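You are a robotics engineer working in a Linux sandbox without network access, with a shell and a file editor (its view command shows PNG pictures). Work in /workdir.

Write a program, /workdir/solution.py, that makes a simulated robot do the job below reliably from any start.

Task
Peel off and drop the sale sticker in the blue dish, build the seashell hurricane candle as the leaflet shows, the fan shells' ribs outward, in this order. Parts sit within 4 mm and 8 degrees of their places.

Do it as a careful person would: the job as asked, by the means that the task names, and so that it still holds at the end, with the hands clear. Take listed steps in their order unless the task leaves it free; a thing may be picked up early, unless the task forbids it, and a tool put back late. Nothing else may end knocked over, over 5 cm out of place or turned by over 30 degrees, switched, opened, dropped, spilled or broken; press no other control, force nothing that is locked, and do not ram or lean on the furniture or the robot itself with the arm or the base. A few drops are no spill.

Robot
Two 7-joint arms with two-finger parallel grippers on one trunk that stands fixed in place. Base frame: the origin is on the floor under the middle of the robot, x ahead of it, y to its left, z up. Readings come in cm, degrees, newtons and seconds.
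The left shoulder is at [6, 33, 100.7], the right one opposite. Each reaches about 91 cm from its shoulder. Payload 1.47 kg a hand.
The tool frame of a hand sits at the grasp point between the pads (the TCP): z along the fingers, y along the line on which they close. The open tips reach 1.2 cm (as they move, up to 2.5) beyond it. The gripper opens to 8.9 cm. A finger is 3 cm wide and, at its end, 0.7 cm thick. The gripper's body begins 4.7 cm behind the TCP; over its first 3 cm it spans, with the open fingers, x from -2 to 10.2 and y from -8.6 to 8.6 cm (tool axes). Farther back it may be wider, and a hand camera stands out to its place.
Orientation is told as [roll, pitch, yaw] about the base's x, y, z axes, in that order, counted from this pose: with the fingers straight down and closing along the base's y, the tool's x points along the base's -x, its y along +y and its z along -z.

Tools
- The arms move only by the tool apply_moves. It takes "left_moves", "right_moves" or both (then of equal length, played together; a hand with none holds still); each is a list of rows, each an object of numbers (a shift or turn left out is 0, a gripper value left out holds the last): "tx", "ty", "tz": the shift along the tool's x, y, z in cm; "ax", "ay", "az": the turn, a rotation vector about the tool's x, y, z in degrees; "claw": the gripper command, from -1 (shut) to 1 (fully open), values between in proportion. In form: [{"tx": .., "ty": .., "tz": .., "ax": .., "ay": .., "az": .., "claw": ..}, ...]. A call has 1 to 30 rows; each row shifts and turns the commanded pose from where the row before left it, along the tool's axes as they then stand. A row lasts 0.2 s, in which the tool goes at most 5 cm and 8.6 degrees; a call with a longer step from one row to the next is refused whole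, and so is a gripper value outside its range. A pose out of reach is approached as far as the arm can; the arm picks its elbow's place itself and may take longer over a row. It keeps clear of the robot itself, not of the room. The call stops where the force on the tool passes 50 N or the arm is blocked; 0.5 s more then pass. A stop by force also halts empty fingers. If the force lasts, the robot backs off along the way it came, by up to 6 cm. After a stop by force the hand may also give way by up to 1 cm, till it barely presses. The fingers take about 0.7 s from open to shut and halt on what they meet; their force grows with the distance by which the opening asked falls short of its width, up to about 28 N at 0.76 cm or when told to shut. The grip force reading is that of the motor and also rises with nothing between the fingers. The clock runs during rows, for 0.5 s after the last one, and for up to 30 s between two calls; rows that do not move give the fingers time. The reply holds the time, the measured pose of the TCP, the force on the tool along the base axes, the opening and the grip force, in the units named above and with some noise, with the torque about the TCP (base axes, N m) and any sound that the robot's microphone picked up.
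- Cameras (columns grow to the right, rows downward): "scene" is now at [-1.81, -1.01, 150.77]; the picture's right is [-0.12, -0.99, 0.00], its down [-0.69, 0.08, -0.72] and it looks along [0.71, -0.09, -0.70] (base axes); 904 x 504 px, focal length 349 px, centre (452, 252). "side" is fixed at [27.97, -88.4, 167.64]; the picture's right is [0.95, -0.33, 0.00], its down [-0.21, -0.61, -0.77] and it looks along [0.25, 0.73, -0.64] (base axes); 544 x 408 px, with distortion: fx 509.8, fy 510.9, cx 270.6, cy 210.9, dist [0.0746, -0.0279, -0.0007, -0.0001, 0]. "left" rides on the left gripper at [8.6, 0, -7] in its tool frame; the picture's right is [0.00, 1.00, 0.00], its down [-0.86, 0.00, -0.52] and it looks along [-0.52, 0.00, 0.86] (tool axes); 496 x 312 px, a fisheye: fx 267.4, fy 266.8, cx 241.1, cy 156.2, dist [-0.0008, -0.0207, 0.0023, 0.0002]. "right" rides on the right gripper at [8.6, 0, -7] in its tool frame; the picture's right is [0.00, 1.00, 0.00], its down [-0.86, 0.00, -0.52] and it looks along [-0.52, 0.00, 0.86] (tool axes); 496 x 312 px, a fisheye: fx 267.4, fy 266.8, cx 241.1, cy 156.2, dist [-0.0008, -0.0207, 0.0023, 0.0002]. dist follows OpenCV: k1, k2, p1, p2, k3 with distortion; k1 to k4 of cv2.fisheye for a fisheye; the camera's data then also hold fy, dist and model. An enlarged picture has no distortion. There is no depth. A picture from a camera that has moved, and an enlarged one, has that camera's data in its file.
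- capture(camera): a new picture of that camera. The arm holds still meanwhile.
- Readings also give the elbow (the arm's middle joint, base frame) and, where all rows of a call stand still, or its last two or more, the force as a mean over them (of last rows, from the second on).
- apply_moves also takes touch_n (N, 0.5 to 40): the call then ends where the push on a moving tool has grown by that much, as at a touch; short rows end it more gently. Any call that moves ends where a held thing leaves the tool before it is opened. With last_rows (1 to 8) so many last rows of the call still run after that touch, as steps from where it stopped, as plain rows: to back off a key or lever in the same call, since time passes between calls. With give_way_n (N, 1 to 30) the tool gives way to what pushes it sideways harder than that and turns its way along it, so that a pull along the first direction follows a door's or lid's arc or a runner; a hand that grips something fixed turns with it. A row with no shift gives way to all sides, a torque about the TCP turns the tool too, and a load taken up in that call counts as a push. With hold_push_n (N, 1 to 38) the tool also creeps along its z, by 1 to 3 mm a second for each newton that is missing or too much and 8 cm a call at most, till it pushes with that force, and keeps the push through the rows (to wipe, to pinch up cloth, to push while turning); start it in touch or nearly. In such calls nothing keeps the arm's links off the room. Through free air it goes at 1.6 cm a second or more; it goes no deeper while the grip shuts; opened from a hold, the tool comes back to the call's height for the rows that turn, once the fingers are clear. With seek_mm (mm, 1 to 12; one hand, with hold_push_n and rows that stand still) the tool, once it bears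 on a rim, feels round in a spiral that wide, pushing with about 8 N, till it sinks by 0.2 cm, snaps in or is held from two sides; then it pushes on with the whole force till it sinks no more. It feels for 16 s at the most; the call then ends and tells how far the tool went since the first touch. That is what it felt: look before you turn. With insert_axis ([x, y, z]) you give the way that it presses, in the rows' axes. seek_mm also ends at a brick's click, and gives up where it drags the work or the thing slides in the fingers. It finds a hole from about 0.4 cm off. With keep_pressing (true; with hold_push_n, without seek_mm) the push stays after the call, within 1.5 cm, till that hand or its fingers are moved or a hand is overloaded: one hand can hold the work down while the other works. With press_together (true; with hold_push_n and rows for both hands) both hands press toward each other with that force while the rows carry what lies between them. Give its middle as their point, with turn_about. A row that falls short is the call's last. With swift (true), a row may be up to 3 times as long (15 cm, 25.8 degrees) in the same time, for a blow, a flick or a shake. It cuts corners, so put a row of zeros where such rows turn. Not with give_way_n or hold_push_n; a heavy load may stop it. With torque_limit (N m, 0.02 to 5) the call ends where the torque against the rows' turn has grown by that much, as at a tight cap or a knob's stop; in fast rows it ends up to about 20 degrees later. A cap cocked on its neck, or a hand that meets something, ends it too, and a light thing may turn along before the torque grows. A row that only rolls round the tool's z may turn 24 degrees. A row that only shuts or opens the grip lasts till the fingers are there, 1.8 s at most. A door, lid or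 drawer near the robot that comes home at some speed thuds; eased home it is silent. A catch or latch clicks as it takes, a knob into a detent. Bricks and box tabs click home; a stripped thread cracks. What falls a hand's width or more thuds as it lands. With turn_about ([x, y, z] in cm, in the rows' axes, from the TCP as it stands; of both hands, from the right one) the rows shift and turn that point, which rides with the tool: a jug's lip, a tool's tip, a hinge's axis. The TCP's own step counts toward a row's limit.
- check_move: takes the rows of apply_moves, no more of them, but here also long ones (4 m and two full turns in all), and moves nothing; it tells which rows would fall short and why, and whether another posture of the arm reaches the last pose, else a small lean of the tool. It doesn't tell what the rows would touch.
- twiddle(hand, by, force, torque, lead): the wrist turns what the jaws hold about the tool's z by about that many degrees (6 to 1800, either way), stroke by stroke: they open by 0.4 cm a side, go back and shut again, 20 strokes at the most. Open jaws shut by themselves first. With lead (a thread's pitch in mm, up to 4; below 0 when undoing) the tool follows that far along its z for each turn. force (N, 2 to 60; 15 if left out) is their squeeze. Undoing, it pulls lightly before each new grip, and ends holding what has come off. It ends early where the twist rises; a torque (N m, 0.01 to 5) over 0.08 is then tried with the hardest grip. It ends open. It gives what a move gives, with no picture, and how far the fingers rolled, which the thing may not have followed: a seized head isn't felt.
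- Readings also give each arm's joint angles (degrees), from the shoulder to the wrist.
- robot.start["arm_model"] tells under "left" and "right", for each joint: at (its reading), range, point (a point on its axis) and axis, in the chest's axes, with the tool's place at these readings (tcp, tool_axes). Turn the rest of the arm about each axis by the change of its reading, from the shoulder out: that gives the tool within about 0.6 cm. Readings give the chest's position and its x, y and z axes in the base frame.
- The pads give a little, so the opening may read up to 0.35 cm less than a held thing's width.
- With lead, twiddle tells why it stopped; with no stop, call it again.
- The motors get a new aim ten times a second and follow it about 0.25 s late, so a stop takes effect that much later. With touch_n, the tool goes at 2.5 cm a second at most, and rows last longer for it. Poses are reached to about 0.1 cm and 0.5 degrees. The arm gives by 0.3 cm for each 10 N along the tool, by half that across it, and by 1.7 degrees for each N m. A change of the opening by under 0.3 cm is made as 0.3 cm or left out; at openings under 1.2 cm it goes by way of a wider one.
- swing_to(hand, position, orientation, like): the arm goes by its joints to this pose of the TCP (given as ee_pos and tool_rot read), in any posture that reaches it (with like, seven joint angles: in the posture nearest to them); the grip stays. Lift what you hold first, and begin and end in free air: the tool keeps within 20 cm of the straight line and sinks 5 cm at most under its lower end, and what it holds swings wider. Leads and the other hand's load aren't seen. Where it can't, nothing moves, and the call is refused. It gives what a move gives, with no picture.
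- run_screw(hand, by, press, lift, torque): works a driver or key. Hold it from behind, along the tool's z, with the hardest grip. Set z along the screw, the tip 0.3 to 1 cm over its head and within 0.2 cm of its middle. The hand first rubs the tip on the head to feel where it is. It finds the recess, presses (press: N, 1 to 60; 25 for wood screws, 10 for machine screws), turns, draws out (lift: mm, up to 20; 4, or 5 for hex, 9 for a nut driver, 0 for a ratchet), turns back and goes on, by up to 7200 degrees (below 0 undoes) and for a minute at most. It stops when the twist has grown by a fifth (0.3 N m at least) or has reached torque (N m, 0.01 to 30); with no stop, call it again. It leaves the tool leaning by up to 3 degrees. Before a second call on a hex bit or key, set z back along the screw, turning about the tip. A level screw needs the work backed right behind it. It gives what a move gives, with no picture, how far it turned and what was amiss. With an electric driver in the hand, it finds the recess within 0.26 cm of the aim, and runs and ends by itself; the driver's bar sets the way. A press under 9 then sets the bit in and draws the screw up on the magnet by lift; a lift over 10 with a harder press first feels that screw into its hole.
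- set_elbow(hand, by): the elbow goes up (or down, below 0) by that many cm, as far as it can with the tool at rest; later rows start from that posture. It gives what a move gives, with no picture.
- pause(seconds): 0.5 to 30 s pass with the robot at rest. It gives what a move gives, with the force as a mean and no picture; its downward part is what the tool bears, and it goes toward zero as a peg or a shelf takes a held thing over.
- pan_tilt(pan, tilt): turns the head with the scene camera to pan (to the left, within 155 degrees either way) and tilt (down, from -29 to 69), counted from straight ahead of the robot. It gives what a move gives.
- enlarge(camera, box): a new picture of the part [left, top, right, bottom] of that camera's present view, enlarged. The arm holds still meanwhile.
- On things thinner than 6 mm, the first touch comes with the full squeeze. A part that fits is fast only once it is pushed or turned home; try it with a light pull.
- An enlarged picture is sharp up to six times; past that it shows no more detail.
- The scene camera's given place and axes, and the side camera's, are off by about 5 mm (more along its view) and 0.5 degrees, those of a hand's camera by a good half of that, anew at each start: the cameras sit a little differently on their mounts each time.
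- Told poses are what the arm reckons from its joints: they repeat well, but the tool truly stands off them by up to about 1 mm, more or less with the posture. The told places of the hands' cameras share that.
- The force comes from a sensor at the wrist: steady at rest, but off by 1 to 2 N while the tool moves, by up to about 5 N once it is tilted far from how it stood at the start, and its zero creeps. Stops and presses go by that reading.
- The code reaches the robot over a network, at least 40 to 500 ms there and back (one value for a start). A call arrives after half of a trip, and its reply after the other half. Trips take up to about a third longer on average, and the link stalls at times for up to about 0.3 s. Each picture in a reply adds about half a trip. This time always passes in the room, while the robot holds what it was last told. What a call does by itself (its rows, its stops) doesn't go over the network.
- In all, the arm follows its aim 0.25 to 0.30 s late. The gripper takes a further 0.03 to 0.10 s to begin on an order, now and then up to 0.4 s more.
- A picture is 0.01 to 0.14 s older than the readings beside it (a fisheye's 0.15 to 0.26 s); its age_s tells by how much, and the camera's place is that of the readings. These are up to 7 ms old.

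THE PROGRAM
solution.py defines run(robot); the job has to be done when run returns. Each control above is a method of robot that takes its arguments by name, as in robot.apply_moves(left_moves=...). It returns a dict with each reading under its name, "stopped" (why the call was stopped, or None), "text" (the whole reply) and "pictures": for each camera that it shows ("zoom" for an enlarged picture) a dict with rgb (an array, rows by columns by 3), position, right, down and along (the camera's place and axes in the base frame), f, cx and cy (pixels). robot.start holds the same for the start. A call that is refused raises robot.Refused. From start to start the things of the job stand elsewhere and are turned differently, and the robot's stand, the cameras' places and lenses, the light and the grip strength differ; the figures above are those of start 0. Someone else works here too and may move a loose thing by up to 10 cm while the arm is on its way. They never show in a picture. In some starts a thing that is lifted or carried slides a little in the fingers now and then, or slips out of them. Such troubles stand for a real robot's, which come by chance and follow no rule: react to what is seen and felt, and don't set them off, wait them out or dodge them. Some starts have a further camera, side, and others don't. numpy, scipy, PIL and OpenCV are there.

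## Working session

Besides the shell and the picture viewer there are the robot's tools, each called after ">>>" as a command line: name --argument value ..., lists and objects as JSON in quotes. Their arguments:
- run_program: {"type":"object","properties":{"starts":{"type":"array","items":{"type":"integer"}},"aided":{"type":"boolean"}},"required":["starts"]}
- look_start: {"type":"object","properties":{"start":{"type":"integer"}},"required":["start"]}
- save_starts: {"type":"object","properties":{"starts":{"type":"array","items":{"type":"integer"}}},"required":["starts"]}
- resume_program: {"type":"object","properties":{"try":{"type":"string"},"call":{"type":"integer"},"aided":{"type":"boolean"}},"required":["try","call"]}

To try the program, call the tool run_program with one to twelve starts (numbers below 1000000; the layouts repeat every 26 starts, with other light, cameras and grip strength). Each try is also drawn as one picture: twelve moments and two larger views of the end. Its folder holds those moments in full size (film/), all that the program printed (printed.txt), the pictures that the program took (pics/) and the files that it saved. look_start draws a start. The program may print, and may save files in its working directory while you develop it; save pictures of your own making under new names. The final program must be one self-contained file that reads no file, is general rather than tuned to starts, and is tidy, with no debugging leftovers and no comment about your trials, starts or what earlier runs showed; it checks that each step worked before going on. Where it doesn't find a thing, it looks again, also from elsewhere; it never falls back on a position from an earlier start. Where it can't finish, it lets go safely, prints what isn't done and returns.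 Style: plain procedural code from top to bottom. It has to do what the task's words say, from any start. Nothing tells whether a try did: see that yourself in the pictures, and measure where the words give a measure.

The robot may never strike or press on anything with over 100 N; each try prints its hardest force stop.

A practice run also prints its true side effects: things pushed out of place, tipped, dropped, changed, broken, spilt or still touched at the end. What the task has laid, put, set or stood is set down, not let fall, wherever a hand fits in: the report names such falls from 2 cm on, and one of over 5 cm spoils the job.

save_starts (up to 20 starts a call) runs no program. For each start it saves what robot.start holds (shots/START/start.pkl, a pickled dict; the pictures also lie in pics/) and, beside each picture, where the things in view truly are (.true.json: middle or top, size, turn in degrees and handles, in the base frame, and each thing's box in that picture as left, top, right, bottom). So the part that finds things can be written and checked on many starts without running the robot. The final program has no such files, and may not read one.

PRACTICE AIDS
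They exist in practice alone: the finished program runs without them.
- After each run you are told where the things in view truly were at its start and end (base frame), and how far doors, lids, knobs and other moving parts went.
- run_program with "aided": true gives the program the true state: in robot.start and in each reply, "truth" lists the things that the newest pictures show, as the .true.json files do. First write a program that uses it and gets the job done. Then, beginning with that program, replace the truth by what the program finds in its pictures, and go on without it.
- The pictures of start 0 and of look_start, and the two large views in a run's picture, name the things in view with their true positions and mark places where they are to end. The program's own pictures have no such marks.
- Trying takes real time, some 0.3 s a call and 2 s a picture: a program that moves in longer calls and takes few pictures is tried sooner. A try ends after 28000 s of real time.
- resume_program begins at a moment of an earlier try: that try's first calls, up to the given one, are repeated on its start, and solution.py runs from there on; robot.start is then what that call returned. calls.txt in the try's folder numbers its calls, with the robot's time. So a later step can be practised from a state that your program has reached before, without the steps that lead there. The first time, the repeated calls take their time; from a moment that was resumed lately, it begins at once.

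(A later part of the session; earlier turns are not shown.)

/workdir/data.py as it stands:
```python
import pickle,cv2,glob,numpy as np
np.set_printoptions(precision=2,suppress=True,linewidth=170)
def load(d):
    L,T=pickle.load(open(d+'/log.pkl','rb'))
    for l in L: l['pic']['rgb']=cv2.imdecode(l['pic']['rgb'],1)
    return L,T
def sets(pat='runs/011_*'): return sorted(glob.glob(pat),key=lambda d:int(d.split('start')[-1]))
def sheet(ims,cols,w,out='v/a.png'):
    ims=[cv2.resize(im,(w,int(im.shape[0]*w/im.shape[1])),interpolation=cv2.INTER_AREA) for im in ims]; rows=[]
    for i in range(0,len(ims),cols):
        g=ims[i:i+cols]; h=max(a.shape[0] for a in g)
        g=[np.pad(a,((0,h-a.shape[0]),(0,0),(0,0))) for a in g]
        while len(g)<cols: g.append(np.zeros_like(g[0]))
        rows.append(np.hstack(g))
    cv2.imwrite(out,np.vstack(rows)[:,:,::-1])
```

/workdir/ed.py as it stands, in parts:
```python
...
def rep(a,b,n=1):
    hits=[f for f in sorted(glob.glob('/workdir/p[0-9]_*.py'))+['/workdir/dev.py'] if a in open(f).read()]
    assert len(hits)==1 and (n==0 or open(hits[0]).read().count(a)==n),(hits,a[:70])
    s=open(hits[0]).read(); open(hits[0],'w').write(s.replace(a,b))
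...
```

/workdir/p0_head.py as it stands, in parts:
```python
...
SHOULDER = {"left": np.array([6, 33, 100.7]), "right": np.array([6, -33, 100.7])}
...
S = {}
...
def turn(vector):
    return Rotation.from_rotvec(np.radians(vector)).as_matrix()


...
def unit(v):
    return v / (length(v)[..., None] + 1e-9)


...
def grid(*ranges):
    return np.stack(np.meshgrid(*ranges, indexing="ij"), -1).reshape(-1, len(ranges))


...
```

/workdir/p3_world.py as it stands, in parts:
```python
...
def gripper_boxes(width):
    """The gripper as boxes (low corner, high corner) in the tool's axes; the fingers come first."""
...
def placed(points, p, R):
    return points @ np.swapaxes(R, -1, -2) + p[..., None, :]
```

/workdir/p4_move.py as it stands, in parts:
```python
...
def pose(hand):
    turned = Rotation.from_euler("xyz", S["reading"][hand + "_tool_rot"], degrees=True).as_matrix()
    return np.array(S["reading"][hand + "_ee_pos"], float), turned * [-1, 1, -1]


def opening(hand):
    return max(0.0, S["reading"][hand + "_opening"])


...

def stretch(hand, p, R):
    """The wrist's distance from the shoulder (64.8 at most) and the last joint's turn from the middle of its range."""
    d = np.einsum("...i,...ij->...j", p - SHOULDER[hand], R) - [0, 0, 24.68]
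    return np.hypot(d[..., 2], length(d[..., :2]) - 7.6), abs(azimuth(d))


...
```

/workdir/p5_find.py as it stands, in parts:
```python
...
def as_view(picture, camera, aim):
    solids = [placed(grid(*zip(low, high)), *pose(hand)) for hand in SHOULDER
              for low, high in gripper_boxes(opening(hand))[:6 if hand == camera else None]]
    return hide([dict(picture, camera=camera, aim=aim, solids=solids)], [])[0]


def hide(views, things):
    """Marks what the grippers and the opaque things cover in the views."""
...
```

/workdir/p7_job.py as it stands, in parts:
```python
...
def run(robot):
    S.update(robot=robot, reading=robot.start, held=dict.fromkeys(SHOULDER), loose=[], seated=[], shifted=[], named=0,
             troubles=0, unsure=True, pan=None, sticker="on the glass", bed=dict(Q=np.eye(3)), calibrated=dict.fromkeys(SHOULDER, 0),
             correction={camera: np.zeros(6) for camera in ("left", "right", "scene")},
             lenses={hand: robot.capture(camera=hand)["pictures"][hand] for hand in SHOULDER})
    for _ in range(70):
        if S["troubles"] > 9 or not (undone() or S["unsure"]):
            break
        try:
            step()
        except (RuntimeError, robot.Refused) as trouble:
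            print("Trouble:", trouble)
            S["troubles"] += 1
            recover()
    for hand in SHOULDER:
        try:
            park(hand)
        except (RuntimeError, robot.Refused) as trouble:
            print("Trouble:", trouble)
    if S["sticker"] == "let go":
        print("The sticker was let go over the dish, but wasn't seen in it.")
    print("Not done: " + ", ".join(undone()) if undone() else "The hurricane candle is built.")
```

```bash
cd /workdir && cat dev.py ed.py mk.sh; cat runs/017_start0/log.txt; cat runs/017_start5/log.txt
```

```text
# ---- development logging
import time as _time, pickle as _pickle, traceback as _tb
np.set_printoptions(precision=2,suppress=True,linewidth=200)
D={'truth':None,'n':0,'log':None}
_NAME={'fan':'fan shell','spiral':'spiral','glass':'small glass','candle':'candle','chimney':'chimney','dish':'blue dish','bed':'wax bed'}
_HC={'fan':2.2,'spiral':2.8,'glass':3.1,'candle':3.75,'chimney':6,'dish':.95,'bed':0}
def _log(*a):
    if D['log'] is None: D['log']=open('log.txt','w')
    print('%4.0f'%S['reading']['time'],*a,file=D['log'],flush=True)
def _err(t,R=None):
    T=D['truth']
    if not T or not t: return ''
    T=T['things'] if isinstance(T,dict) else T
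    c=t['p']+t['Q'][:,2]*_HC[t['kind']]; L=[x for x in T if _NAME[t['kind']] in x['name'] and 'size' in x]
    if not L: return 'err?'
    b=min(L,key=lambda x:length(c-x['centre'])); e=c-b['centre']
    return 'err%s t%.0f/%s'%(e if R is None else e@R,tilt_of(t['Q']),b['tilt'])+(' yaw%.0f'%wrap(azimuth(t['Q'][:,0])-b['yaw']-270,90 if t['kind']=='bed' else 360) if t['kind'] in('bed','fan') or t.get('sticker') else '')
def _draw(tag,views,ths):
    D['n']+=1; ims=[]
    for v in views:
        im=v['rgb'].astype(float); im=(im*(240/np.percentile(im,98))).clip(0,255).astype('uint8')
        im[cv2.morphologyEx(v['hidden'].astype('uint8'),cv2.MORPH_GRADIENT,np.ones((2,2)))>0]=(0,200,0)
        for t in ths:
            if t and t['kind'] in OUTLINE:
                u,T=projected(t['kind'],v,t['p'][None],t['Q'][None])
                for a,b in zip(u[0],T[0]):
                    if abs(b)>1e-3 and abs(a)<3000:
                        b=b*scale_of(v)*.25; cv2.line(im,(int((a-b).real*8),int((a-b).imag*8)),(int((a+b).real*8),int((a+b).imag*8)),(0,60,255),1,cv2.LINE_AA,3)
        ims.append(im[:496,204:700] if im.shape[1]>800 and tag!='survey' else im[:496])
    if ims: cv2.imwrite('d%03d_%s.jpg'%(D['n'],tag),np.hstack([np.pad(i,((0,496-len(i)),(0,0),(0,0))) for i in ims])[:,:,::-1],[1,88])
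    return '#%d'%D['n']
def _dump(tag,views,thing):
    V=[{k:(cv2.imencode('.png',x)[1] if k=='rgb' else x) for k,x in v.items() if isinstance(k,str) and k not in('colours','hidden')} for v in views]
    _pickle.dump((V,thing,{k:x for k,x in S.items() if k not in('robot','lenses')},D['truth']),open('d%03d_%s.pkl'%(D['n'],tag),'wb'))
class _Proxy:
    def __init__(s,r): s.r=r; s.start=r.start; s.Refused=r.Refused
    def __getattr__(s,n):
        def f(**k):
            r=getattr(s.r,n)(**k); D['truth']=r.get('truth',D['truth']); D['calls']=D.get('calls',0)+1
            if 'seek_mm' in k: _log('   SEEK',r['stopped'],[l for l in r['text'].split('\n') if not l.startswith(('time','left_','right_','chest','head','stopped'))])
            elif r.get('stopped') and not('touch_n' in k and k['touch_n']==3 and 'touch' in r['stopped']): _log('   STOP',r['stopped'][:90],[(r[h+'_ee_pos'],r[h+'_contact_force']) for h in SHOULDER if h+'_moves' in k])
            if 'heard' in r.get('text',''): _log('   HEARD',[l for l in r['text'].split('\n') if 'heard' in l])
            return r
        return f
def _wrap(name,after=None,before=None):
    f=globals()[name]
    def g(*a,**k):
        x=before(*a,**k) if before else None
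        r=f(*a,**k)
        if after: after(r,x,*a,**k)
        return r
    globals()[name]=g
def _sc(t): return '%.2f'%t['score'] if t else 'None'
_wrap('settle',lambda r,x,*a,**k:D.update(last=r))
_wrap('sight',lambda r,x,t,v:(_log('  sight',t['kind'],_sc(r),_sc(D['last']),'moved %.2f'%length(centre_of(r)-centre_of(t)) if r else '',_err(r or t),_draw('sight',v,[r or t])),_dump('sight',v,t)))
_wrap('measure_held',lambda r,x,h,v:(_log('  held',_sc(D['last']),'before',x[0],'after',_err(held(h),pose(h)[1]),_draw('held',v,[held(h)])),_dump('held',v,(h,x[1]))),lambda h,v:(_err(held(h),pose(h)[1]),dict(S['held'][h])))
_wrap('measure_bed',lambda r,x,v:(_log('  bed',r,_sc(D['last']),_sc(S['bed']),'moved',S['bed']['p']-x['p'],_err(S['bed']),_draw('bed',v,[S['bed']])),_dump('bed',v,x)),lambda v:S['bed'])
_wrap('in_place',lambda r,x,t,v:(_log('  in_place',t['kind'],r,_sc(D['last']),'off',centre_of(D['last'])-centre_of(t),'tilt %.0f'%tilt_of(D['last']['Q']),'seat',_err(t),_draw('in',v,[D['last']])),_dump('in',v,t)))
_wrap('inspect',lambda r,x,t:_log('  inspect',_sc(t),centre_of(t),'->',_sc(r),_sc(D['last']),_err(r or t),'az %.0f'%azimuth(D['last']['Q'][:,2]),_draw('inspect',D['views'][-2:],[D['last']])))
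_wrap('look',lambda r,x,*a:D.update(views=(D.get('views',[])+r)[-8:]))
_wrap('calibrate',lambda r,x,h:_log('  calibrate',h,'%.2f'%S['calibrated'][h],S['correction'][h]))
_wrap('search',lambda r,x,areas:(_log(' search',*['%s %s %s'%(t['kind'][:2],_sc(t),centre_of(t).round(0).astype(int)) for t in S['loose'] if t['name']>x[0]],S['seated']),[_draw('survey',v,S['loose']) for v,_,_ in areas]),lambda areas:[S['named']]+[(D.update(n=D['n']+1),_dump('area',v,(m,h))) for v,m,h in areas])
_wrap('pick',None,lambda pl:_log('PICK call',D['calls'],pl['hand'],pl['thing']['kind'],pl['thing'].get('seat',''),centre_of(pl['thing']).round(1),'tilt %.0f'%tilt_of(pl['thing']['Q']),'->',pl['goal'].get('seat',pl['goal']['p']),'side',camera_sides(pl['thing']['kind'])[pl['grip'][0]],GRIP[pl['thing']['kind']][3][pl['grip'][1]][:5],'cost %.1f'%pl['cost']))
_wrap('set_jaws',lambda r,x,h,w:_log('  jaws',h,w,'->',opening(h),x,'F',S['reading'][h+'_contact_force']),lambda h,w:('foot %.2f'%held(h)['p'][2]+' '+_err(held(h))) if held(h) and w else '')
_wrap('recover',None,lambda:_log('TROUBLE',_tb.format_exc().strip().split('\n')[-1],[l.split(', in ')[-1] for l in _tb.format_exc().split('\n') if ', in ' in l and not l.endswith(' g')]))
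_wrap('drop_sticker',lambda r,x:_log('STICKER',S['sticker'],'%.3f'%D['share'],_draw('dish',D['views'][-2:],[])))
_wrap('share',lambda r,x,*a:D.update(share=np.max(r)))
_wrap('peel',lambda r,x:_log('PEEL',S['sticker'],'left %.2f'%D['share'],opening('left'),_draw('peel',D['views'][-2:],[held('right')])))
_rec=recover
def recover():
    _rec()
    if S['troubles']>=3: S['troubles']=99
_run=run
def run(robot):
    t0=_time.process_time()
    try: _run(_Proxy(robot))
    except Exception: _log('CRASH',_tb.format_exc()); print(_tb.format_exc()[-600:])
    _log('END',undone(),'troubles',S['troubles'],'cpu %.0f'%(_time.process_time()-t0))
import glob
def rep(a,b,n=1):
    hits=[f for f in sorted(glob.glob('/workdir/p[0-9]_*.py'))+['/workdir/dev.py'] if a in open(f).read()]
    assert len(hits)==1 and (n==0 or open(hits[0]).read().count(a)==n),(hits,a[:70])
    s=open(hits[0]).read(); open(hits[0],'w').write(s.replace(a,b))
def func(name,new):
    import re
    for f in sorted(glob.glob('/workdir/p[0-9]_*.py')):
        s=open(f).read(); m=re.search(r'^def %s\(.*?(?=^\S|\Z)'%name,s,re.S|re.M)
        if m:
            tail='\n\n' if m.end()<len(s) else ''
            open(f,'w').write(s[:m.start()]+(new.strip('\n')+'\n'+tail if new else '')+s[m.end():]); return
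    assert 0,name
#!/bin/bash
cd /workdir; cat p[0-9]_*.py > solution.py; [ "$1" = dev ] && cat dev.py >> solution.py; python -m py_compile solution.py && wc -l solution.py
  34   calibrate right 0.99 [-0.03  0.25 -0.21 -0.15 -0.06 -0.08]
  34   bed True 0.96 1.00 moved [ 0.76 -0.27  0.02] err[ 0.16 -0.03  0.02] t0/0 yaw-0 #1
  58   calibrate left 0.94 [-0.2  -0.1   0.09  0.19 -0.15 -0.15]
  68  search di 0.82 [46 28 92] ca 0.70 [47  8 96] ch 0.64 [ 61 -41 100] gl 0.73 [ 45 -23  96] fa 0.52 [61  7 95] fa 0.48 [61 12 95] fa 0.45 [61 18 95] fa 0.44 [61 24 95] sp 0.48 [52 14 95] sp 0.41 [51 19 95] sp 0.41 [68 14 94] sp 0.39 [55 29 94] []
  68 PICK call 38 right glass  [ 44.6 -23.4  96.2] tilt 0 -> [ 50.96  -9.03 100.42] side 180 (0, 5.4, 0, 1.3, 12) cost 4.9
  92   sight glass 0.72 0.72 moved 0.11 err[ 0.11 -0.03  0.  ] t0/0 yaw-0 #6
  98   sight glass 0.67 0.67 moved 0.01 err[ 0.12 -0.02  0.  ] t0/0 yaw-0 #7
 100   jaws right 0 -> 5.59  F [0.2, -0.3, 0.2]
 112   held 0.53 before err[-0.34 -0.12 -1.56] t0/0 yaw-0 after err[-0.   -0.1  -0.18] t0/0 yaw7 #8
 118   jaws left 0 -> 0.57  F [-1.6, 7.5, 2.5]
 126 PEEL in the hand left 0.00 0.19 #9
 131 TROUBLE RuntimeError: the blue dish wasn't found ['run', 'step', 'drop_sticker', 'find_dish', 'check']
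 142   held 0.68 before err[-0.28 -0.04 -0.12] t0/7 after err[-0.01 -0.13 -0.18] t6/7 #10
 145   held 0.65 before err[-0.02 -0.15 -0.09] t0/1 after err[ 0.04 -0.17 -0.13] t1/1 #11
 148    STOP stopped in row 6 (right hand): the force on the tool changed by as much as was asked; the  [([50.83, -21.27, 100.0], [-0.2, -0.7, 0.1])]
 151   jaws right 6.8 -> 6.84 foot 92.35 err[ 0.15 -0.11  0.15] t0/0 F [-0.2, -0.6, 0.0]
 162 TROUBLE RuntimeError: the blue dish wasn't found ['run', 'step', 'drop_sticker', 'find_dish', 'check']
 172 TROUBLE RuntimeError: the blue dish wasn't found ['run', 'step', 'drop_sticker', 'find_dish', 'check']
 182 END ['sticker', 'fan', 'fan', 'fan', 'fan', 'spiral', 'spiral', 'spiral', 'spiral', 'glass', 'candle', 'chimney'] troubles 99 cpu 16
  35   calibrate right 0.99 [-0.08 -0.1  -0.4  -0.08  0.02  0.19]
  35   bed True 0.92 0.99 moved [-0.07 -0.94  0.02] err[ 0.14 -0.12  0.02] t0/0 yaw-0 #1
  58   calibrate left 0.91 [-0.01 -0.16  0.33  0.1  -0.11 -0.2 ]
  69  search di 0.99 [47 20 93] ca 0.62 [44  9 96] ch 0.56 [ 60 -42 100] gl 0.68 [ 48 -28  96] fa 0.51 [61 12 95] fa 0.49 [61  7 95] fa 0.49 [61 23 95] fa 0.49 [61 18 95] sp 0.57 [ 57 -20  95] sp 0.47 [51  8 95] sp 0.44 [68 13 94] sp 0.42 [62 28 94] []
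  69 PICK call 38 right glass  [ 47.5 -28.2  96.2] tilt 0 -> [ 50.94  -9.12 100.42] side 180 (0, 5.4, 0, 1.3, 12) cost 6.6
  99   sight glass 0.60 0.60 moved 0.05 err[ 0.06 -0.13  0.  ] t0/0 yaw2 #6
 105   sight glass 0.53 0.53 moved 0.07 err[ 0.11 -0.18  0.  ] t0/0 yaw2 #7
 107   jaws right 0 -> 5.6  F [0.2, 0.0, -0.1]
 125   held 0.49 before err[ 0.01 -0.11 -0.07] t0/0 yaw4 after err[ 0.05 -0.18 -0.13] t0/0 yaw3 #8
 130   jaws left 0 -> 0.61  F [2.0, 7.3, 0.4]
 139 PEEL in the hand left 0.04 0.19 #9
 148   jaws left 4 -> 4.0  F [0.5, 0.2, -0.2]
 150 STICKER in the dish 0.087 #10
 159   held 0.52 before err[ 0.01 -0.16 -0.08] t0/1 after err[ 0.1  -0.14 -0.14] t1/1 #11
 162   held 0.48 before err[ 0.07 -0.04 -0.14] t0/0 after err[ 0.07 -0.02 -0.14] t0/0 #12
 165    STOP stopped in row 5 (right hand): the force on the tool changed by as much as was asked; the  [([46.1, -19.69, 98.46], [0.1, 0.1, 0.0])]
 168   jaws right 6.8 -> 6.78 foot 92.34 err[ 0.05 -0.09  0.14] t0/0 F [0.4, 0.1, -0.3]
 169 PICK call 95 left fan  [61.3 12.3 94.8] tilt 0 -> 1 side 270 (0, 3.1, 0, 0.65, 0) cost -0.1
 178   sight fan None 0.39  err[ 0.14 -0.04  0.  ] t0/0 yaw-2 #13
 178 TROUBLE RuntimeError: the fan isn't where it was ['run', 'step', 'transfer', 'pick', 'check']
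 201   bed True 0.93 0.99 moved [-0.08  0.03 -0.02] err[ 0.07 -0.08 -0.02] t0/0 yaw-0 #14
 234  search di 0.73 [48 20 93] ca 0.64 [44  9 96] ch 0.56 [ 60 -42 100] gl 0.70 [ 46 -20  96] fa 0.54 [61 12 95] fa 0.54 [61 18 95] fa 0.54 [61  7 95] fa 0.53 [61 23 95] sp 0.59 [ 57 -20  95] sp 0.51 [51  8 95] sp 0.50 [68 13 94] sp 0.50 [62 28 94] []
 234 PICK call 131 left fan  [61.3 12.2 94.8] tilt 0 -> 1 side 270 (0, 3.1, 0, 0.65, 0) cost -0.9
 256   sight fan None 0.40  err[ 0.07 -0.07  0.  ] t0/0 yaw0 #19
 256 TROUBLE RuntimeError: the fan isn't where it was ['run', 'step', 'transfer', 'pick', 'check']
 279   bed True 0.93 0.99 moved [-0.03 -0.02 -0.02] err[ 0.02 -0.09 -0.02] t0/0 yaw-0 #20
 312  search di 0.73 [48 20 93] ca 0.62 [44  9 96] ch 0.58 [ 60 -42 100] gl 0.70 [ 46 -20  96] fa 0.57 [61  7 95] fa 0.53 [61 12 95] fa 0.53 [61 18 95] fa 0.52 [61 23 95] sp 0.60 [ 57 -20  95] sp 0.52 [51  8 95] sp 0.51 [62 28 94] sp 0.48 [68 13 94] []
 312 PICK call 167 left fan  [61.3 12.2 94.8] tilt 0 -> 2 side 90 (0, 3.1, 0, 0.65, 0) cost -0.8
 330   sight fan 0.41 0.41 moved 0.16 err[-0.1  -0.09  0.  ] t0/0 yaw5 #25
 334   sight fan 0.39 0.39 moved 0.03 err[-0.11 -0.06  0.  ] t0/0 yaw7 #26
 336   jaws left 0 -> 0.77  F [2.4, 0.0, 0.4]
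 342   bed True 0.93 0.91 moved [-0.11  0.03 -0.  ] err[-0.09 -0.05 -0.02] t0/0 yaw0 #27
 345   bed True 0.89 0.81 moved [-0.01 -0.02 -0.  ] err[-0.09 -0.07 -0.02] t0/0 yaw0 #28
 345   held 0.31 before err[ 0.08 -0.03  0.02] t0/2 yaw2 after err[ 0.13  0.02 -0.1 ] t3/2 yaw2 #29
 349    STOP stopped in row 10 (left hand): the force on the tool changed by as much as was asked; the  [([49.03, -5.92, 98.34], [0.5, -0.1, 0.8])]
 352   jaws left 2.2 -> 2.18 foot 93.58 err[ 0.04 -0.16  0.08] t0/3 yaw2 F [0.6, 0.0, 0.4]
 355   bed True 0.88 0.79 moved [0.08 0.01 0.  ] err[-0.01 -0.06 -0.02] t0/0 yaw0 #30
 356   in_place fan True 0.50 off [-0.11  0.01  0.24] tilt 1 seat err[-0.01 -0.07 -0.02] t0/0 yaw0 #31
 356 PICK call 196 left fan  [61.2 17.9 94.8] tilt 0 -> 1 side 270 (0, 3.1, 0, 0.65, 0) cost -0.6
 365   sight fan None 0.32  err[ 0.15 -0.04  0.  ] t0/0 yaw0 #32
 365 TROUBLE RuntimeError: the fan isn't where it was ['run', 'step', 'transfer', 'pick', 'check']
 371 END ['fan', 'fan', 'fan', 'spiral', 'spiral', 'spiral', 'spiral', 'glass', 'candle', 'chimney'] troubles 99 cpu 46
```

View /workdir/runs/017_start5/d013_sight.jpg

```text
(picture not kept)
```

View /workdir/runs/017_start5/d029_held.jpg

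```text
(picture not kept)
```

```bash
cd /workdir && ls runs/017_start0 runs/017_start0/pics | head -120; cat vis.py
```

```text
runs/017_start0:
calls.txt
d001_bed.jpg
d001_bed.pkl
d002_area.pkl
d003_area.pkl
d004_survey.jpg
d005_survey.jpg
d006_sight.jpg
d006_sight.pkl
d007_sight.jpg
d007_sight.pkl
d008_held.jpg
d008_held.pkl
d009_peel.jpg
d010_held.jpg
d010_held.pkl
d011_held.jpg
d011_held.pkl
film
film.png
log.txt
pics
printed.txt
solution.py

runs/017_start0/pics:
000_left.json
000_left.png
000_right.json
000_right.png
000_scene.json
000_scene.png
000_side.json
000_side.png
001_left.json
001_left.png
002_right.json
002_right.png
010_scene.json
010_scene.png
012_zoom.json
012_zoom.png
014_zoom.json
014_zoom.png
016_zoom.json
016_zoom.png
019_zoom.json
019_zoom.png
024_zoom.json
024_zoom.png
025_zoom.json
025_zoom.png
030_zoom.json
030_zoom.png
035_zoom.json
035_zoom.png
040_zoom.json
040_zoom.png
041_zoom.json
041_zoom.png
046_zoom.json
046_zoom.png
053_zoom.json
053_zoom.png
054_zoom.json
054_zoom.png
059_zoom.json
059_zoom.png
060_zoom.json
060_zoom.png
069_zoom.json
069_zoom.png
070_zoom.json
070_zoom.png
071_zoom.json
071_zoom.png
080_zoom.json
080_zoom.png
081_zoom.json
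081_zoom.png
083_zoom.json
083_zoom.png
085_zoom.json
085_zoom.png
087_zoom.json
087_zoom.png
095_zoom.json
095_zoom.png
096_zoom.json
096_zoom.png
100_zoom.json
100_zoom.png
101_zoom.json
101_zoom.png
109_zoom.json
109_zoom.png
112_zoom.json
112_zoom.png
113_zoom.json
113_zoom.png
115_zoom.json
115_zoom.png
116_zoom.json
116_zoom.png
119_zoom.json
119_zoom.png
123_zoom.json
123_zoom.png
126_zoom.json
126_zoom.png
127_zoom.json
127_zoom.png
130_zoom.json
130_zoom.png
131_zoom.json
131_zoom.png
133_zoom.json
133_zoom.png
import time
for f in sorted(__import__('glob').glob('/workdir/p[0-9]_*.py')): exec(open(f).read())
from data import load,sets,sheet
def mk(l):
    v=dict(l['pic']); v['camera']=l['hand']; v['tag']=l['tag']; v['pose']=l['pose']
    v['aim']=np.array(l['P']) if l['P'] is not None else None
    if v['aim'] is None:
        S.setdefault('correction',{c:np.zeros(6) for c in('left','right','scene')}); h,w=v['rgb'].shape[:2]; v['aim']=on_level(v,np.array([w/2,h/2]),94)
    v['solids']=[]; v['hidden']=np.zeros(v['rgb'].shape[:2],bool); return v
def draw(v,ths,gain=True,k=1):
    im=v['rgb'].astype(float)
    if gain: im=im*(240/np.percentile(im,98))
    im=cv2.resize(im.clip(0,255).astype('uint8'),None,fx=k,fy=k,interpolation=cv2.INTER_CUBIC)
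    for t in ths:
        u,T=projected(t['kind'],v,t['p'][None],t['Q'][None])
        for a,b in zip(u[0],T[0]):
            if abs(b)>1e-3 and abs(a)<3000:
                b=b*scale_of(v)*.3; a=(a+.5+.5j)*k-.5-.5j; b*=k
                cv2.line(im,(int((a-b).real*8),int((a-b).imag*8)),(int((a+b).real*8),int((a+b).imag*8)),(0,60,255),1,cv2.LINE_AA,3)
        if 'score' in t:
            c=pixels(v,t['p'])*k
            if abs(c).max()<3000: cv2.putText(im,'%.2f'%t['score'],(int(c[0]),int(c[1])+12),0,.45,(255,0,0),1)
    return im
def tr(T,name):
    out=[]
    for t in T:
        if name in t['name'] and 'size' in t and all(np.linalg.norm(np.array(t['centre'])-o['centre'])>.5 for o in out): out.append(t)
    return out
def unfish(l,P,half,n=496):
    from base import project
    p=l['pic']; v=dict(p); v.pop('model'); A=np.array([p['right'],p['down'],p['along']]).T; q=(P-p['position'])@A
    v['f']=n/2/half*q[2]; v['cx']=n/2-v['f']*q[0]/q[2]; v['cy']=n/2-v['f']*q[1]/q[2]
    u,w=np.meshgrid(np.arange(n),np.arange(n)); ray=np.dstack([(u-v['cx'])/v['f'],(w-v['cy'])/v['f'],np.ones_like(u)])
    m=project(p,p['position']+ray.reshape(-1,3)@A.T).reshape(n,n,2).astype('float32'); v['rgb']=cv2.remap(p['rgb'],m[...,0],m[...,1],cv2.INTER_CUBIC)
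    return mk(dict(l,pic=v,P=P))
def fingview(l):
    p=l['pic']; A=np.array([p['right'],p['down'],p['along']]).T; B=np.array([[0,1,0],[-.856,0,-.517],[-.517,0,.856]]).T
    tcp,R=l['pose']
    v=unfish(l,tcp+R@[0,0,.5],7); return v,dict(kind='fingers',p=tcp,Q=R)
MOUNT=unit(np.array([[0,1,0],[-.856,0,-.517],[-.517,0,.856]]))
def own(v):
    if v['camera']!='scene':
        p,R=v['pose']; v['position']=p+R@LENS; v['right'],v['down'],v['along']=MOUNT@R.T
    return v
def prep(d):
    S['correction']={c:np.zeros(6) for c in('left','right','scene')}
    L,T=load(d); V=[own(mk(l)) for l in L if l['tag']!='fingers']; by=lambda *tags:[v for v in V if v['tag'] in tags]
    for h in('left','right'):
        v,t=fingview([l for l in L if l['tag']=='fingers' and l['hand']==h][0]); snap(t,own(v),(.5,.3,.15,.1),np.array([.2]*3+[.3]*3),True)
    t=tr(T,'wax bed')[0]; bed=snap(dict(kind='bed',p=np.array(t['centre']),Q=yawed(t['yaw'])),by('bed')[2],(.5,.3,.1),np.array([1,1,.02,0,0,3]))
    v=by('sbed')[0]; b=settle(bed,[v],[.6,.6,0],[0,0,1]); S['correction']['scene'][:3]=camera_pose(v)[1].T@(bed['p']-b['p'])
    snap(bed,v,(.3,.1),np.array([.5,.5,.7,.5,.5,.5]),True)
    bd=peaks('board',by('sleft','sright'),*upright(span(54,10,.3),span(-5,16,.3),[BOARD],span(0,6,1.5)),.2)[0]; bd=settle(bd,by('sleft','sright'),[.3,.3,0],[0,0,.7])
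    return by,T,bed,bd
```

```bash
cd /workdir && python -c "
import cv2,numpy as np
ims=[cv2.resize(cv2.imread('runs/017_start0/pics/%s.png'%n),(603,336)) for n in ('083_zoom','085_zoom','112_zoom','010_scene')]
cv2.imwrite('v/a.png',np.vstack([np.hstack(ims[:2]),np.hstack(ims[2:])]))"; sed -n 78,90p runs/017_start0/calls.txt | cut -c1-200; cat kin.py | head -60
```

```text
78 142.1 s enlarge
79 142.3 s enlarge
80 144.3 s apply_moves
81 145.4 s pause
82 145.6 s enlarge
83 145.8 s enlarge
84 147.1 s apply_moves
85 148.2 s pause
86 150.1 s apply_moves
87 151.1 s apply_moves
88 152.2 s apply_moves
89 153.3 s pause
90 153.5 s enlarge
import numpy as np,pickle,json,glob
from scipy.spatial.transform import Rotation as Rot
def truth(s):
    T={}
    for f in glob.glob(f'shots/{s}/pics/*.true.json'):
        for t in json.load(open(f))['things']: T[(t['name'],tuple(t['centre']))]=t
    return list(T.values())
def fk(m,q):
    R=np.eye(3);t=np.zeros(3);pts=[];axs=[]
    for p,a,q0,qi in zip(m['point'],m['axis'],m['at'],q):
        p=np.array(p);a=np.array(a)/np.linalg.norm(a)
        pts.append(R@p+t);axs.append(R@a)
        Q=Rot.from_rotvec(a*np.radians(qi-q0)).as_matrix()
        t=R@(p-Q@p)+t;R=R@Q
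    return R@np.array(m['tcp'])+t,R@np.array(m['tool_axes']).T,np.array(pts),np.array(axs)
if __name__=='__main__':
    st=pickle.load(open('shots/0/start.pkl','rb'))
    np.set_printoptions(precision=2,suppress=True)
    for h in('left','right'):
        m=st['arm_model'][h]
        p,R,pts,axs=fk(m,np.zeros(7)); print(h,p,R,pts,axs,sep='\n')
        for j4 in(-3,0,5,10,15,20,25,30,40): 
            p,R,pts,axs=fk(m,[0,0,0,j4,0,0,0]); print(j4,round(np.linalg.norm(pts[4]-pts[0]),2),end='; ')
        print()
    L=pickle.load(open('runs/007_start0/log.pkl','rb'))
    for l in L[::3]:
        p,R,pts,axs=fk(st['arm_model'][l['hand']],l['joints']); print(p+[0,0,100.69]-l['pose'][0],np.degrees(Rot.from_matrix(R.T@l['pose'][1]).as_rotvec()))
    def reach(h,p):
        sh=np.array([6,33 if h=='left' else -33,100.7]); d=np.hypot(*(np.array(p[:2])-sh[:2]))-7.6; return np.hypot(d,p[2]+24.7-sh[2])
    for s in range(26):
        T=truth(s); o=[]
        for n,z in(('wax bed',99),('pink fan shell',99),('brown spiral shell',97),('small glass',101),('tall orange candle',102),('glass chimney',106),('blue dish',100)):
            ts=sorted([t for t in T if t['name']==n],key=lambda t:t['centre'][1])
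            o.append(n.split()[-2][:3]+n.split()[-1][:2]+' '+' '.join('%d/%d'%(reach('left',t['centre'][:2]+[z]),reach('right',t['centre'][:2]+[z])) for t in ts))
        print(s,' | '.join(o))
```

View /workdir/v/a.png

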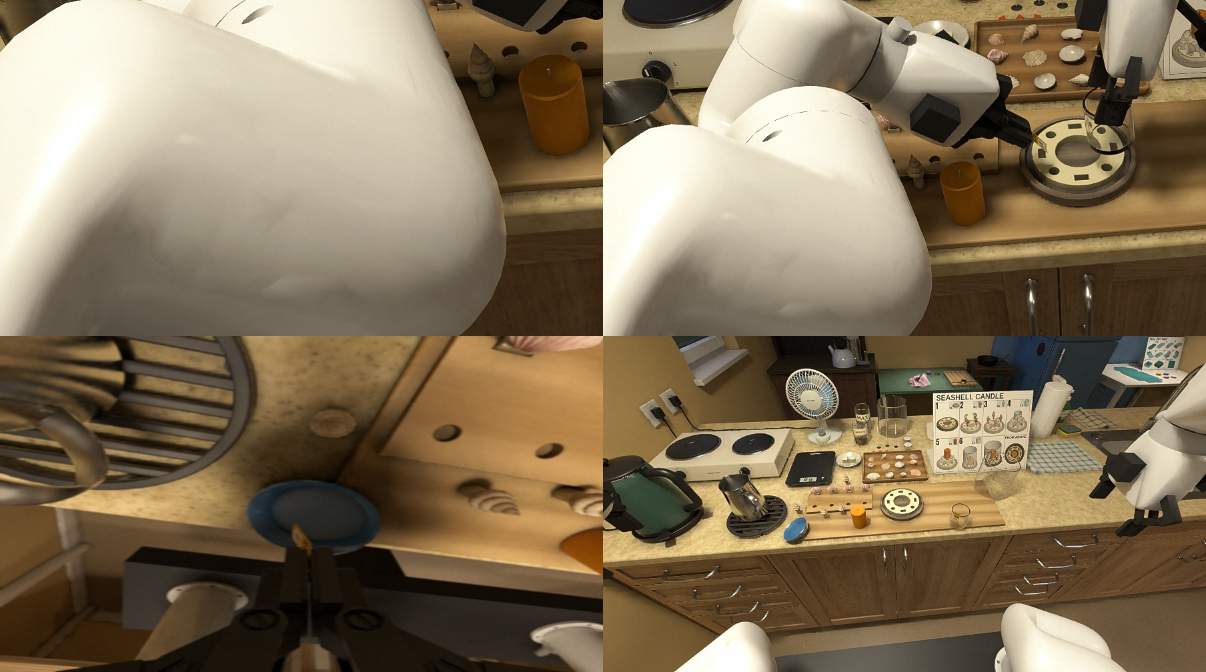

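```bash
cd /workdir && cat > t11.py <<'E'
from vis import *
import pickle,json
ims=[]
def arm_solids(hand,r=(7.5,7.5,6.5)):
    p,R=pose(hand); ball=unit(grid(*[[-1,0,1]]*3))
    j=[SHOULDER[hand],np.array(S['reading'][hand+'_elbow']),p-24.68*R[:,2]]
    return [np.vstack([j[k]+r[k]*ball,j[k+1]+r[k+1]*ball]) for k in (0,1)]
def show(v):
    v['solids']=[placed(grid(*zip(lo,hi)),*pose(h)) for h in SHOULDER for lo,hi in gripper_boxes(opening(h))]+arm_solids('left')+arm_solids('right')
    hide([v],[]); im=v['rgb'].copy(); im[cv2.morphologyEx(v['hidden'].astype('uint8'),cv2.MORPH_GRADIENT,np.ones((3,3)))>0]=(0,255,0); ims.append(im)
S['correction']={c:np.zeros(6) for c in('left','right','scene')}
for s in (0,3):
    st=pickle.load(open(f'shots/{s}/start.pkl','rb')); S['reading']=st; show(dict(st['pictures']['scene'],camera='scene'))
for d,n,pic in(('017_start0','d008_held','085_zoom'),('017_start0','d008_held','083_zoom')):
    V,t,s,T=pickle.load(open(f'runs/{d}/{n}.pkl','rb')); S['reading']=s['reading']
    j=json.load(open(f'runs/{d}/pics/{pic}.json')); print(j)
    v=dict(V[-1]); v['rgb']=cv2.imread(f'runs/{d}/pics/{pic}.png')[:,:,::-1].copy()
    for k in('f','cx','cy','right','down','along'): v[k]=np.array(j[k])
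    show(v)
cv2.imwrite('v/a.png',cv2.resize(np.vstack([np.hstack(ims[:2]),np.hstack(ims[2:])]),None,fx=.7,fy=.7)[:,:,::-1])
E
python t11.py
```

```text
{'position': [-1.95, -0.87, 150.5], 'right': [-0.1049, -0.9945, 0.0], 'down': [-0.716, 0.0755, -0.694], 'along': [0.6902, -0.0728, -0.72], 'f': 935.2, 'cx': 722.8, 'cy': 238.6, 'age_s': 0.021}
{'position': [-1.95, -0.87, 150.5], 'right': [-0.1049, -0.9945, 0.0], 'down': [-0.716, 0.0755, -0.694], 'along': [0.6902, -0.0728, -0.7199], 'f': 1460.0, 'cx': 1117.4, 'cy': 76.2, 'age_s': 0.026}
```

View /workdir/v/a.png

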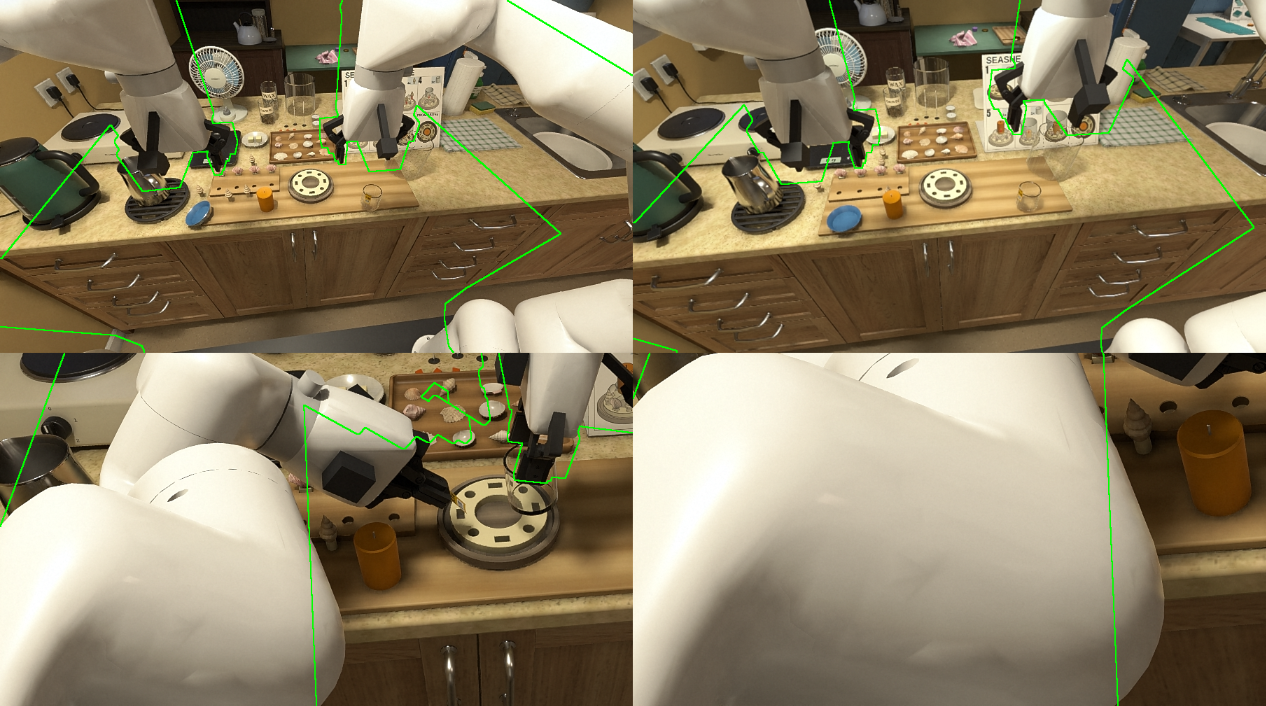

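```bash
cd /workdir && python -c "
import pickle,numpy as np
np.set_printoptions(precision=2,suppress=True)
st=pickle.load(open('shots/0/start.pkl','rb'))
for h in('left','right'):
    m=st['arm_model'][h]; print(np.c_[np.array(m['point'])+[0,0,100.69],m['axis']],st[h+'_elbow'],st[h+'_ee_pos'],m.keys())
print([k for k in st if k not in('pictures','text')])
"
```

```text
[[  6.    33.   100.69   0.     0.    -1.  ]
 [  6.    33.   100.69   0.7    0.72   0.  ]
 [ -2.37  41.1  127.57   0.29  -0.28  -0.92]
 [  1.72  38.54 129.62   0.56   0.83  -0.08]
 [ 28.4   22.11 145.48  -0.82   0.52  -0.24]
 [ 28.4   22.11 145.48   0.54   0.84   0.  ]
 [ 34.79  18.   135.77   0.    -0.     1.  ]] [1.69, 38.51, 129.61] [34.77, 18.0, 120.81] dict_keys(['at', 'range', 'point', 'axis', 'slides', 'tcp', 'tool_axes'])
[[  6.   -33.   100.69   0.     0.     1.  ]
 [  6.   -33.   100.69  -0.9    0.44   0.  ]
 [  1.11 -42.88 127.84  -0.17  -0.34   0.93]
 [  4.97 -39.81 129.65  -0.66   0.74   0.15]
 [ 30.22 -20.3  144.3    0.75   0.63   0.21]
 [ 30.22 -20.3  144.3   -0.64   0.77   0.  ]
 [ 36.07 -15.41 134.62   0.     0.    -1.  ]] [4.99, -39.82, 129.69] [36.09, -15.4, 119.65] dict_keys(['at', 'range', 'point', 'axis', 'slides', 'tcp', 'tool_axes'])
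['stopped', 'time', 'left_ee_pos', 'left_tool_rot', 'left_contact_force', 'left_ft_torque', 'left_opening', 'left_grip_force', 'left_joint angles', 'left_elbow', 'right_ee_pos', 'right_tool_rot', 'right_contact_force', 'right_ft_torque', 'right_opening', 'right_grip_force', 'right_joint angles', 'right_elbow', 'chest position', 'chest axes', 'head pan, tilt', 'arm_model']
```

```bash
cd /workdir && python - <<'E'
from ed import *
rep('''def stretch(hand, p, R):''','''def arm_links(hand):
    """Point clouds whose hulls hold the arm's links."""
    model, R, shift, joints = S["arm_model"][hand], np.eye(3), np.array(S["reading"]["chest position"]), []
    for point, axis, at, now in zip(model["point"], model["axis"], model["at"], S["reading"][hand + "_joint angles"]):
        joints.append((R @ point + shift, R @ axis))
        Q = turn(np.multiply(axis, now - at))
        R, shift = R @ Q, shift + R @ (point - Q @ point)
    (upper, _), (elbow, _), (wrist, forearm), _, (flange, _) = joints[2:]
    corners = [SHOULDER[hand], upper, elbow, wrist + forearm * (forearm @ (elbow - wrist)), wrist, flange - 10 * pose(hand)[1][:, 2], flange]
    ball = 6.3 * unit(grid(*[[-1, 0, 1]] * 3))
    return [np.vstack([a + ball, b + ball]) for a, b in zip(corners, corners[1:])]


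def stretch(hand, p, R):''')
rep('''    return hide([dict(picture, camera=camera, aim=aim, solids=solids)], [])[0]''','''    solids += [link for hand in SHOULDER if hand != camera for link in arm_links(hand)]
    return hide([dict(picture, camera=camera, aim=aim, solids=solids)], [])[0]''')
rep('''    S.update(robot=robot, reading=robot.start, held''','''    S.update(robot=robot, reading=robot.start, arm_model=robot.start["arm_model"], held''')
E
sed -i "s/+arm_solids('left')+arm_solids('right')/+arm_links('left')+arm_links('right')/; s/S\['reading'\]=st;/S['reading']=st; S['arm_model']=st['arm_model'];/" t11.py && python t11.py >/dev/null
```

```text
(no output)
```

View /workdir/v/a.png

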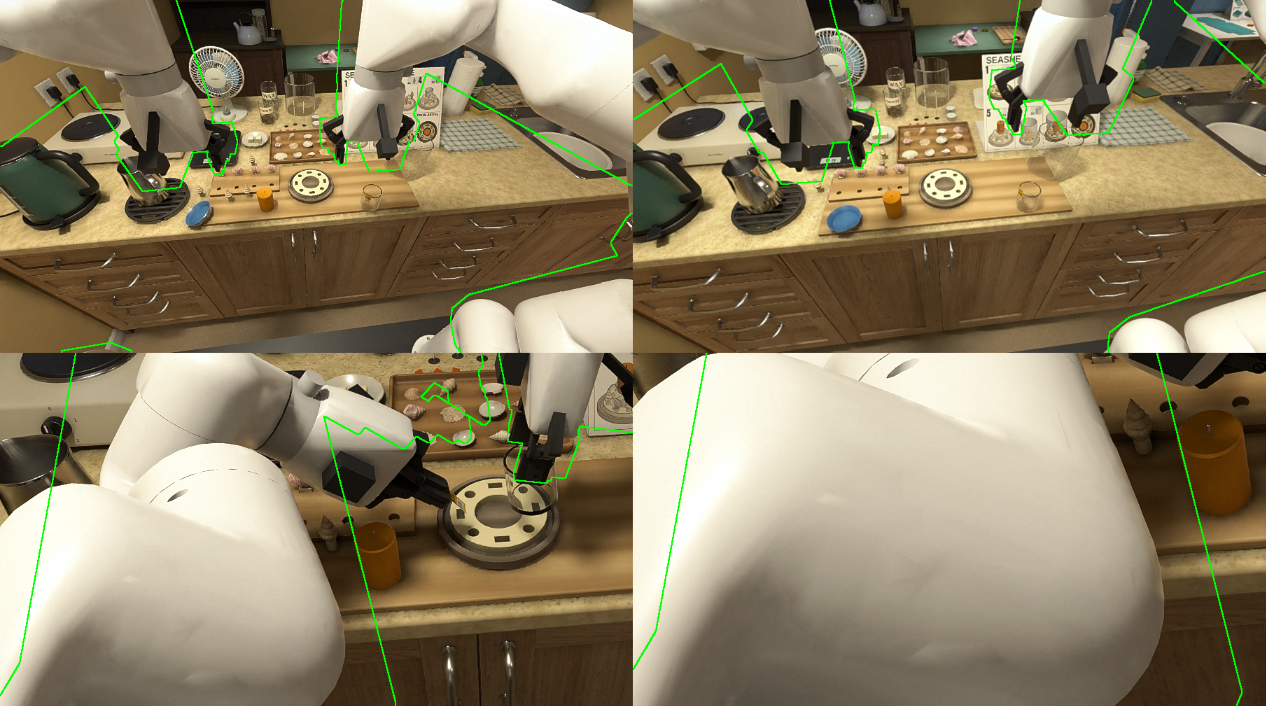

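```bash
cd /workdir && python -c "
import cv2,numpy as np
ims=[cv2.imread('runs/017_start5/%s.jpg'%n)[:,:496] for n in ('d025_sight','d026_sight','d031_in')]+[cv2.imread('runs/017_start5/%s.jpg'%n)[:,496:] for n in ('d031_in',)]
cv2.imwrite('v/a.png',np.vstack([np.hstack(ims[:2]),np.hstack(ims[2:])]))"
```

```text
(no output)
```

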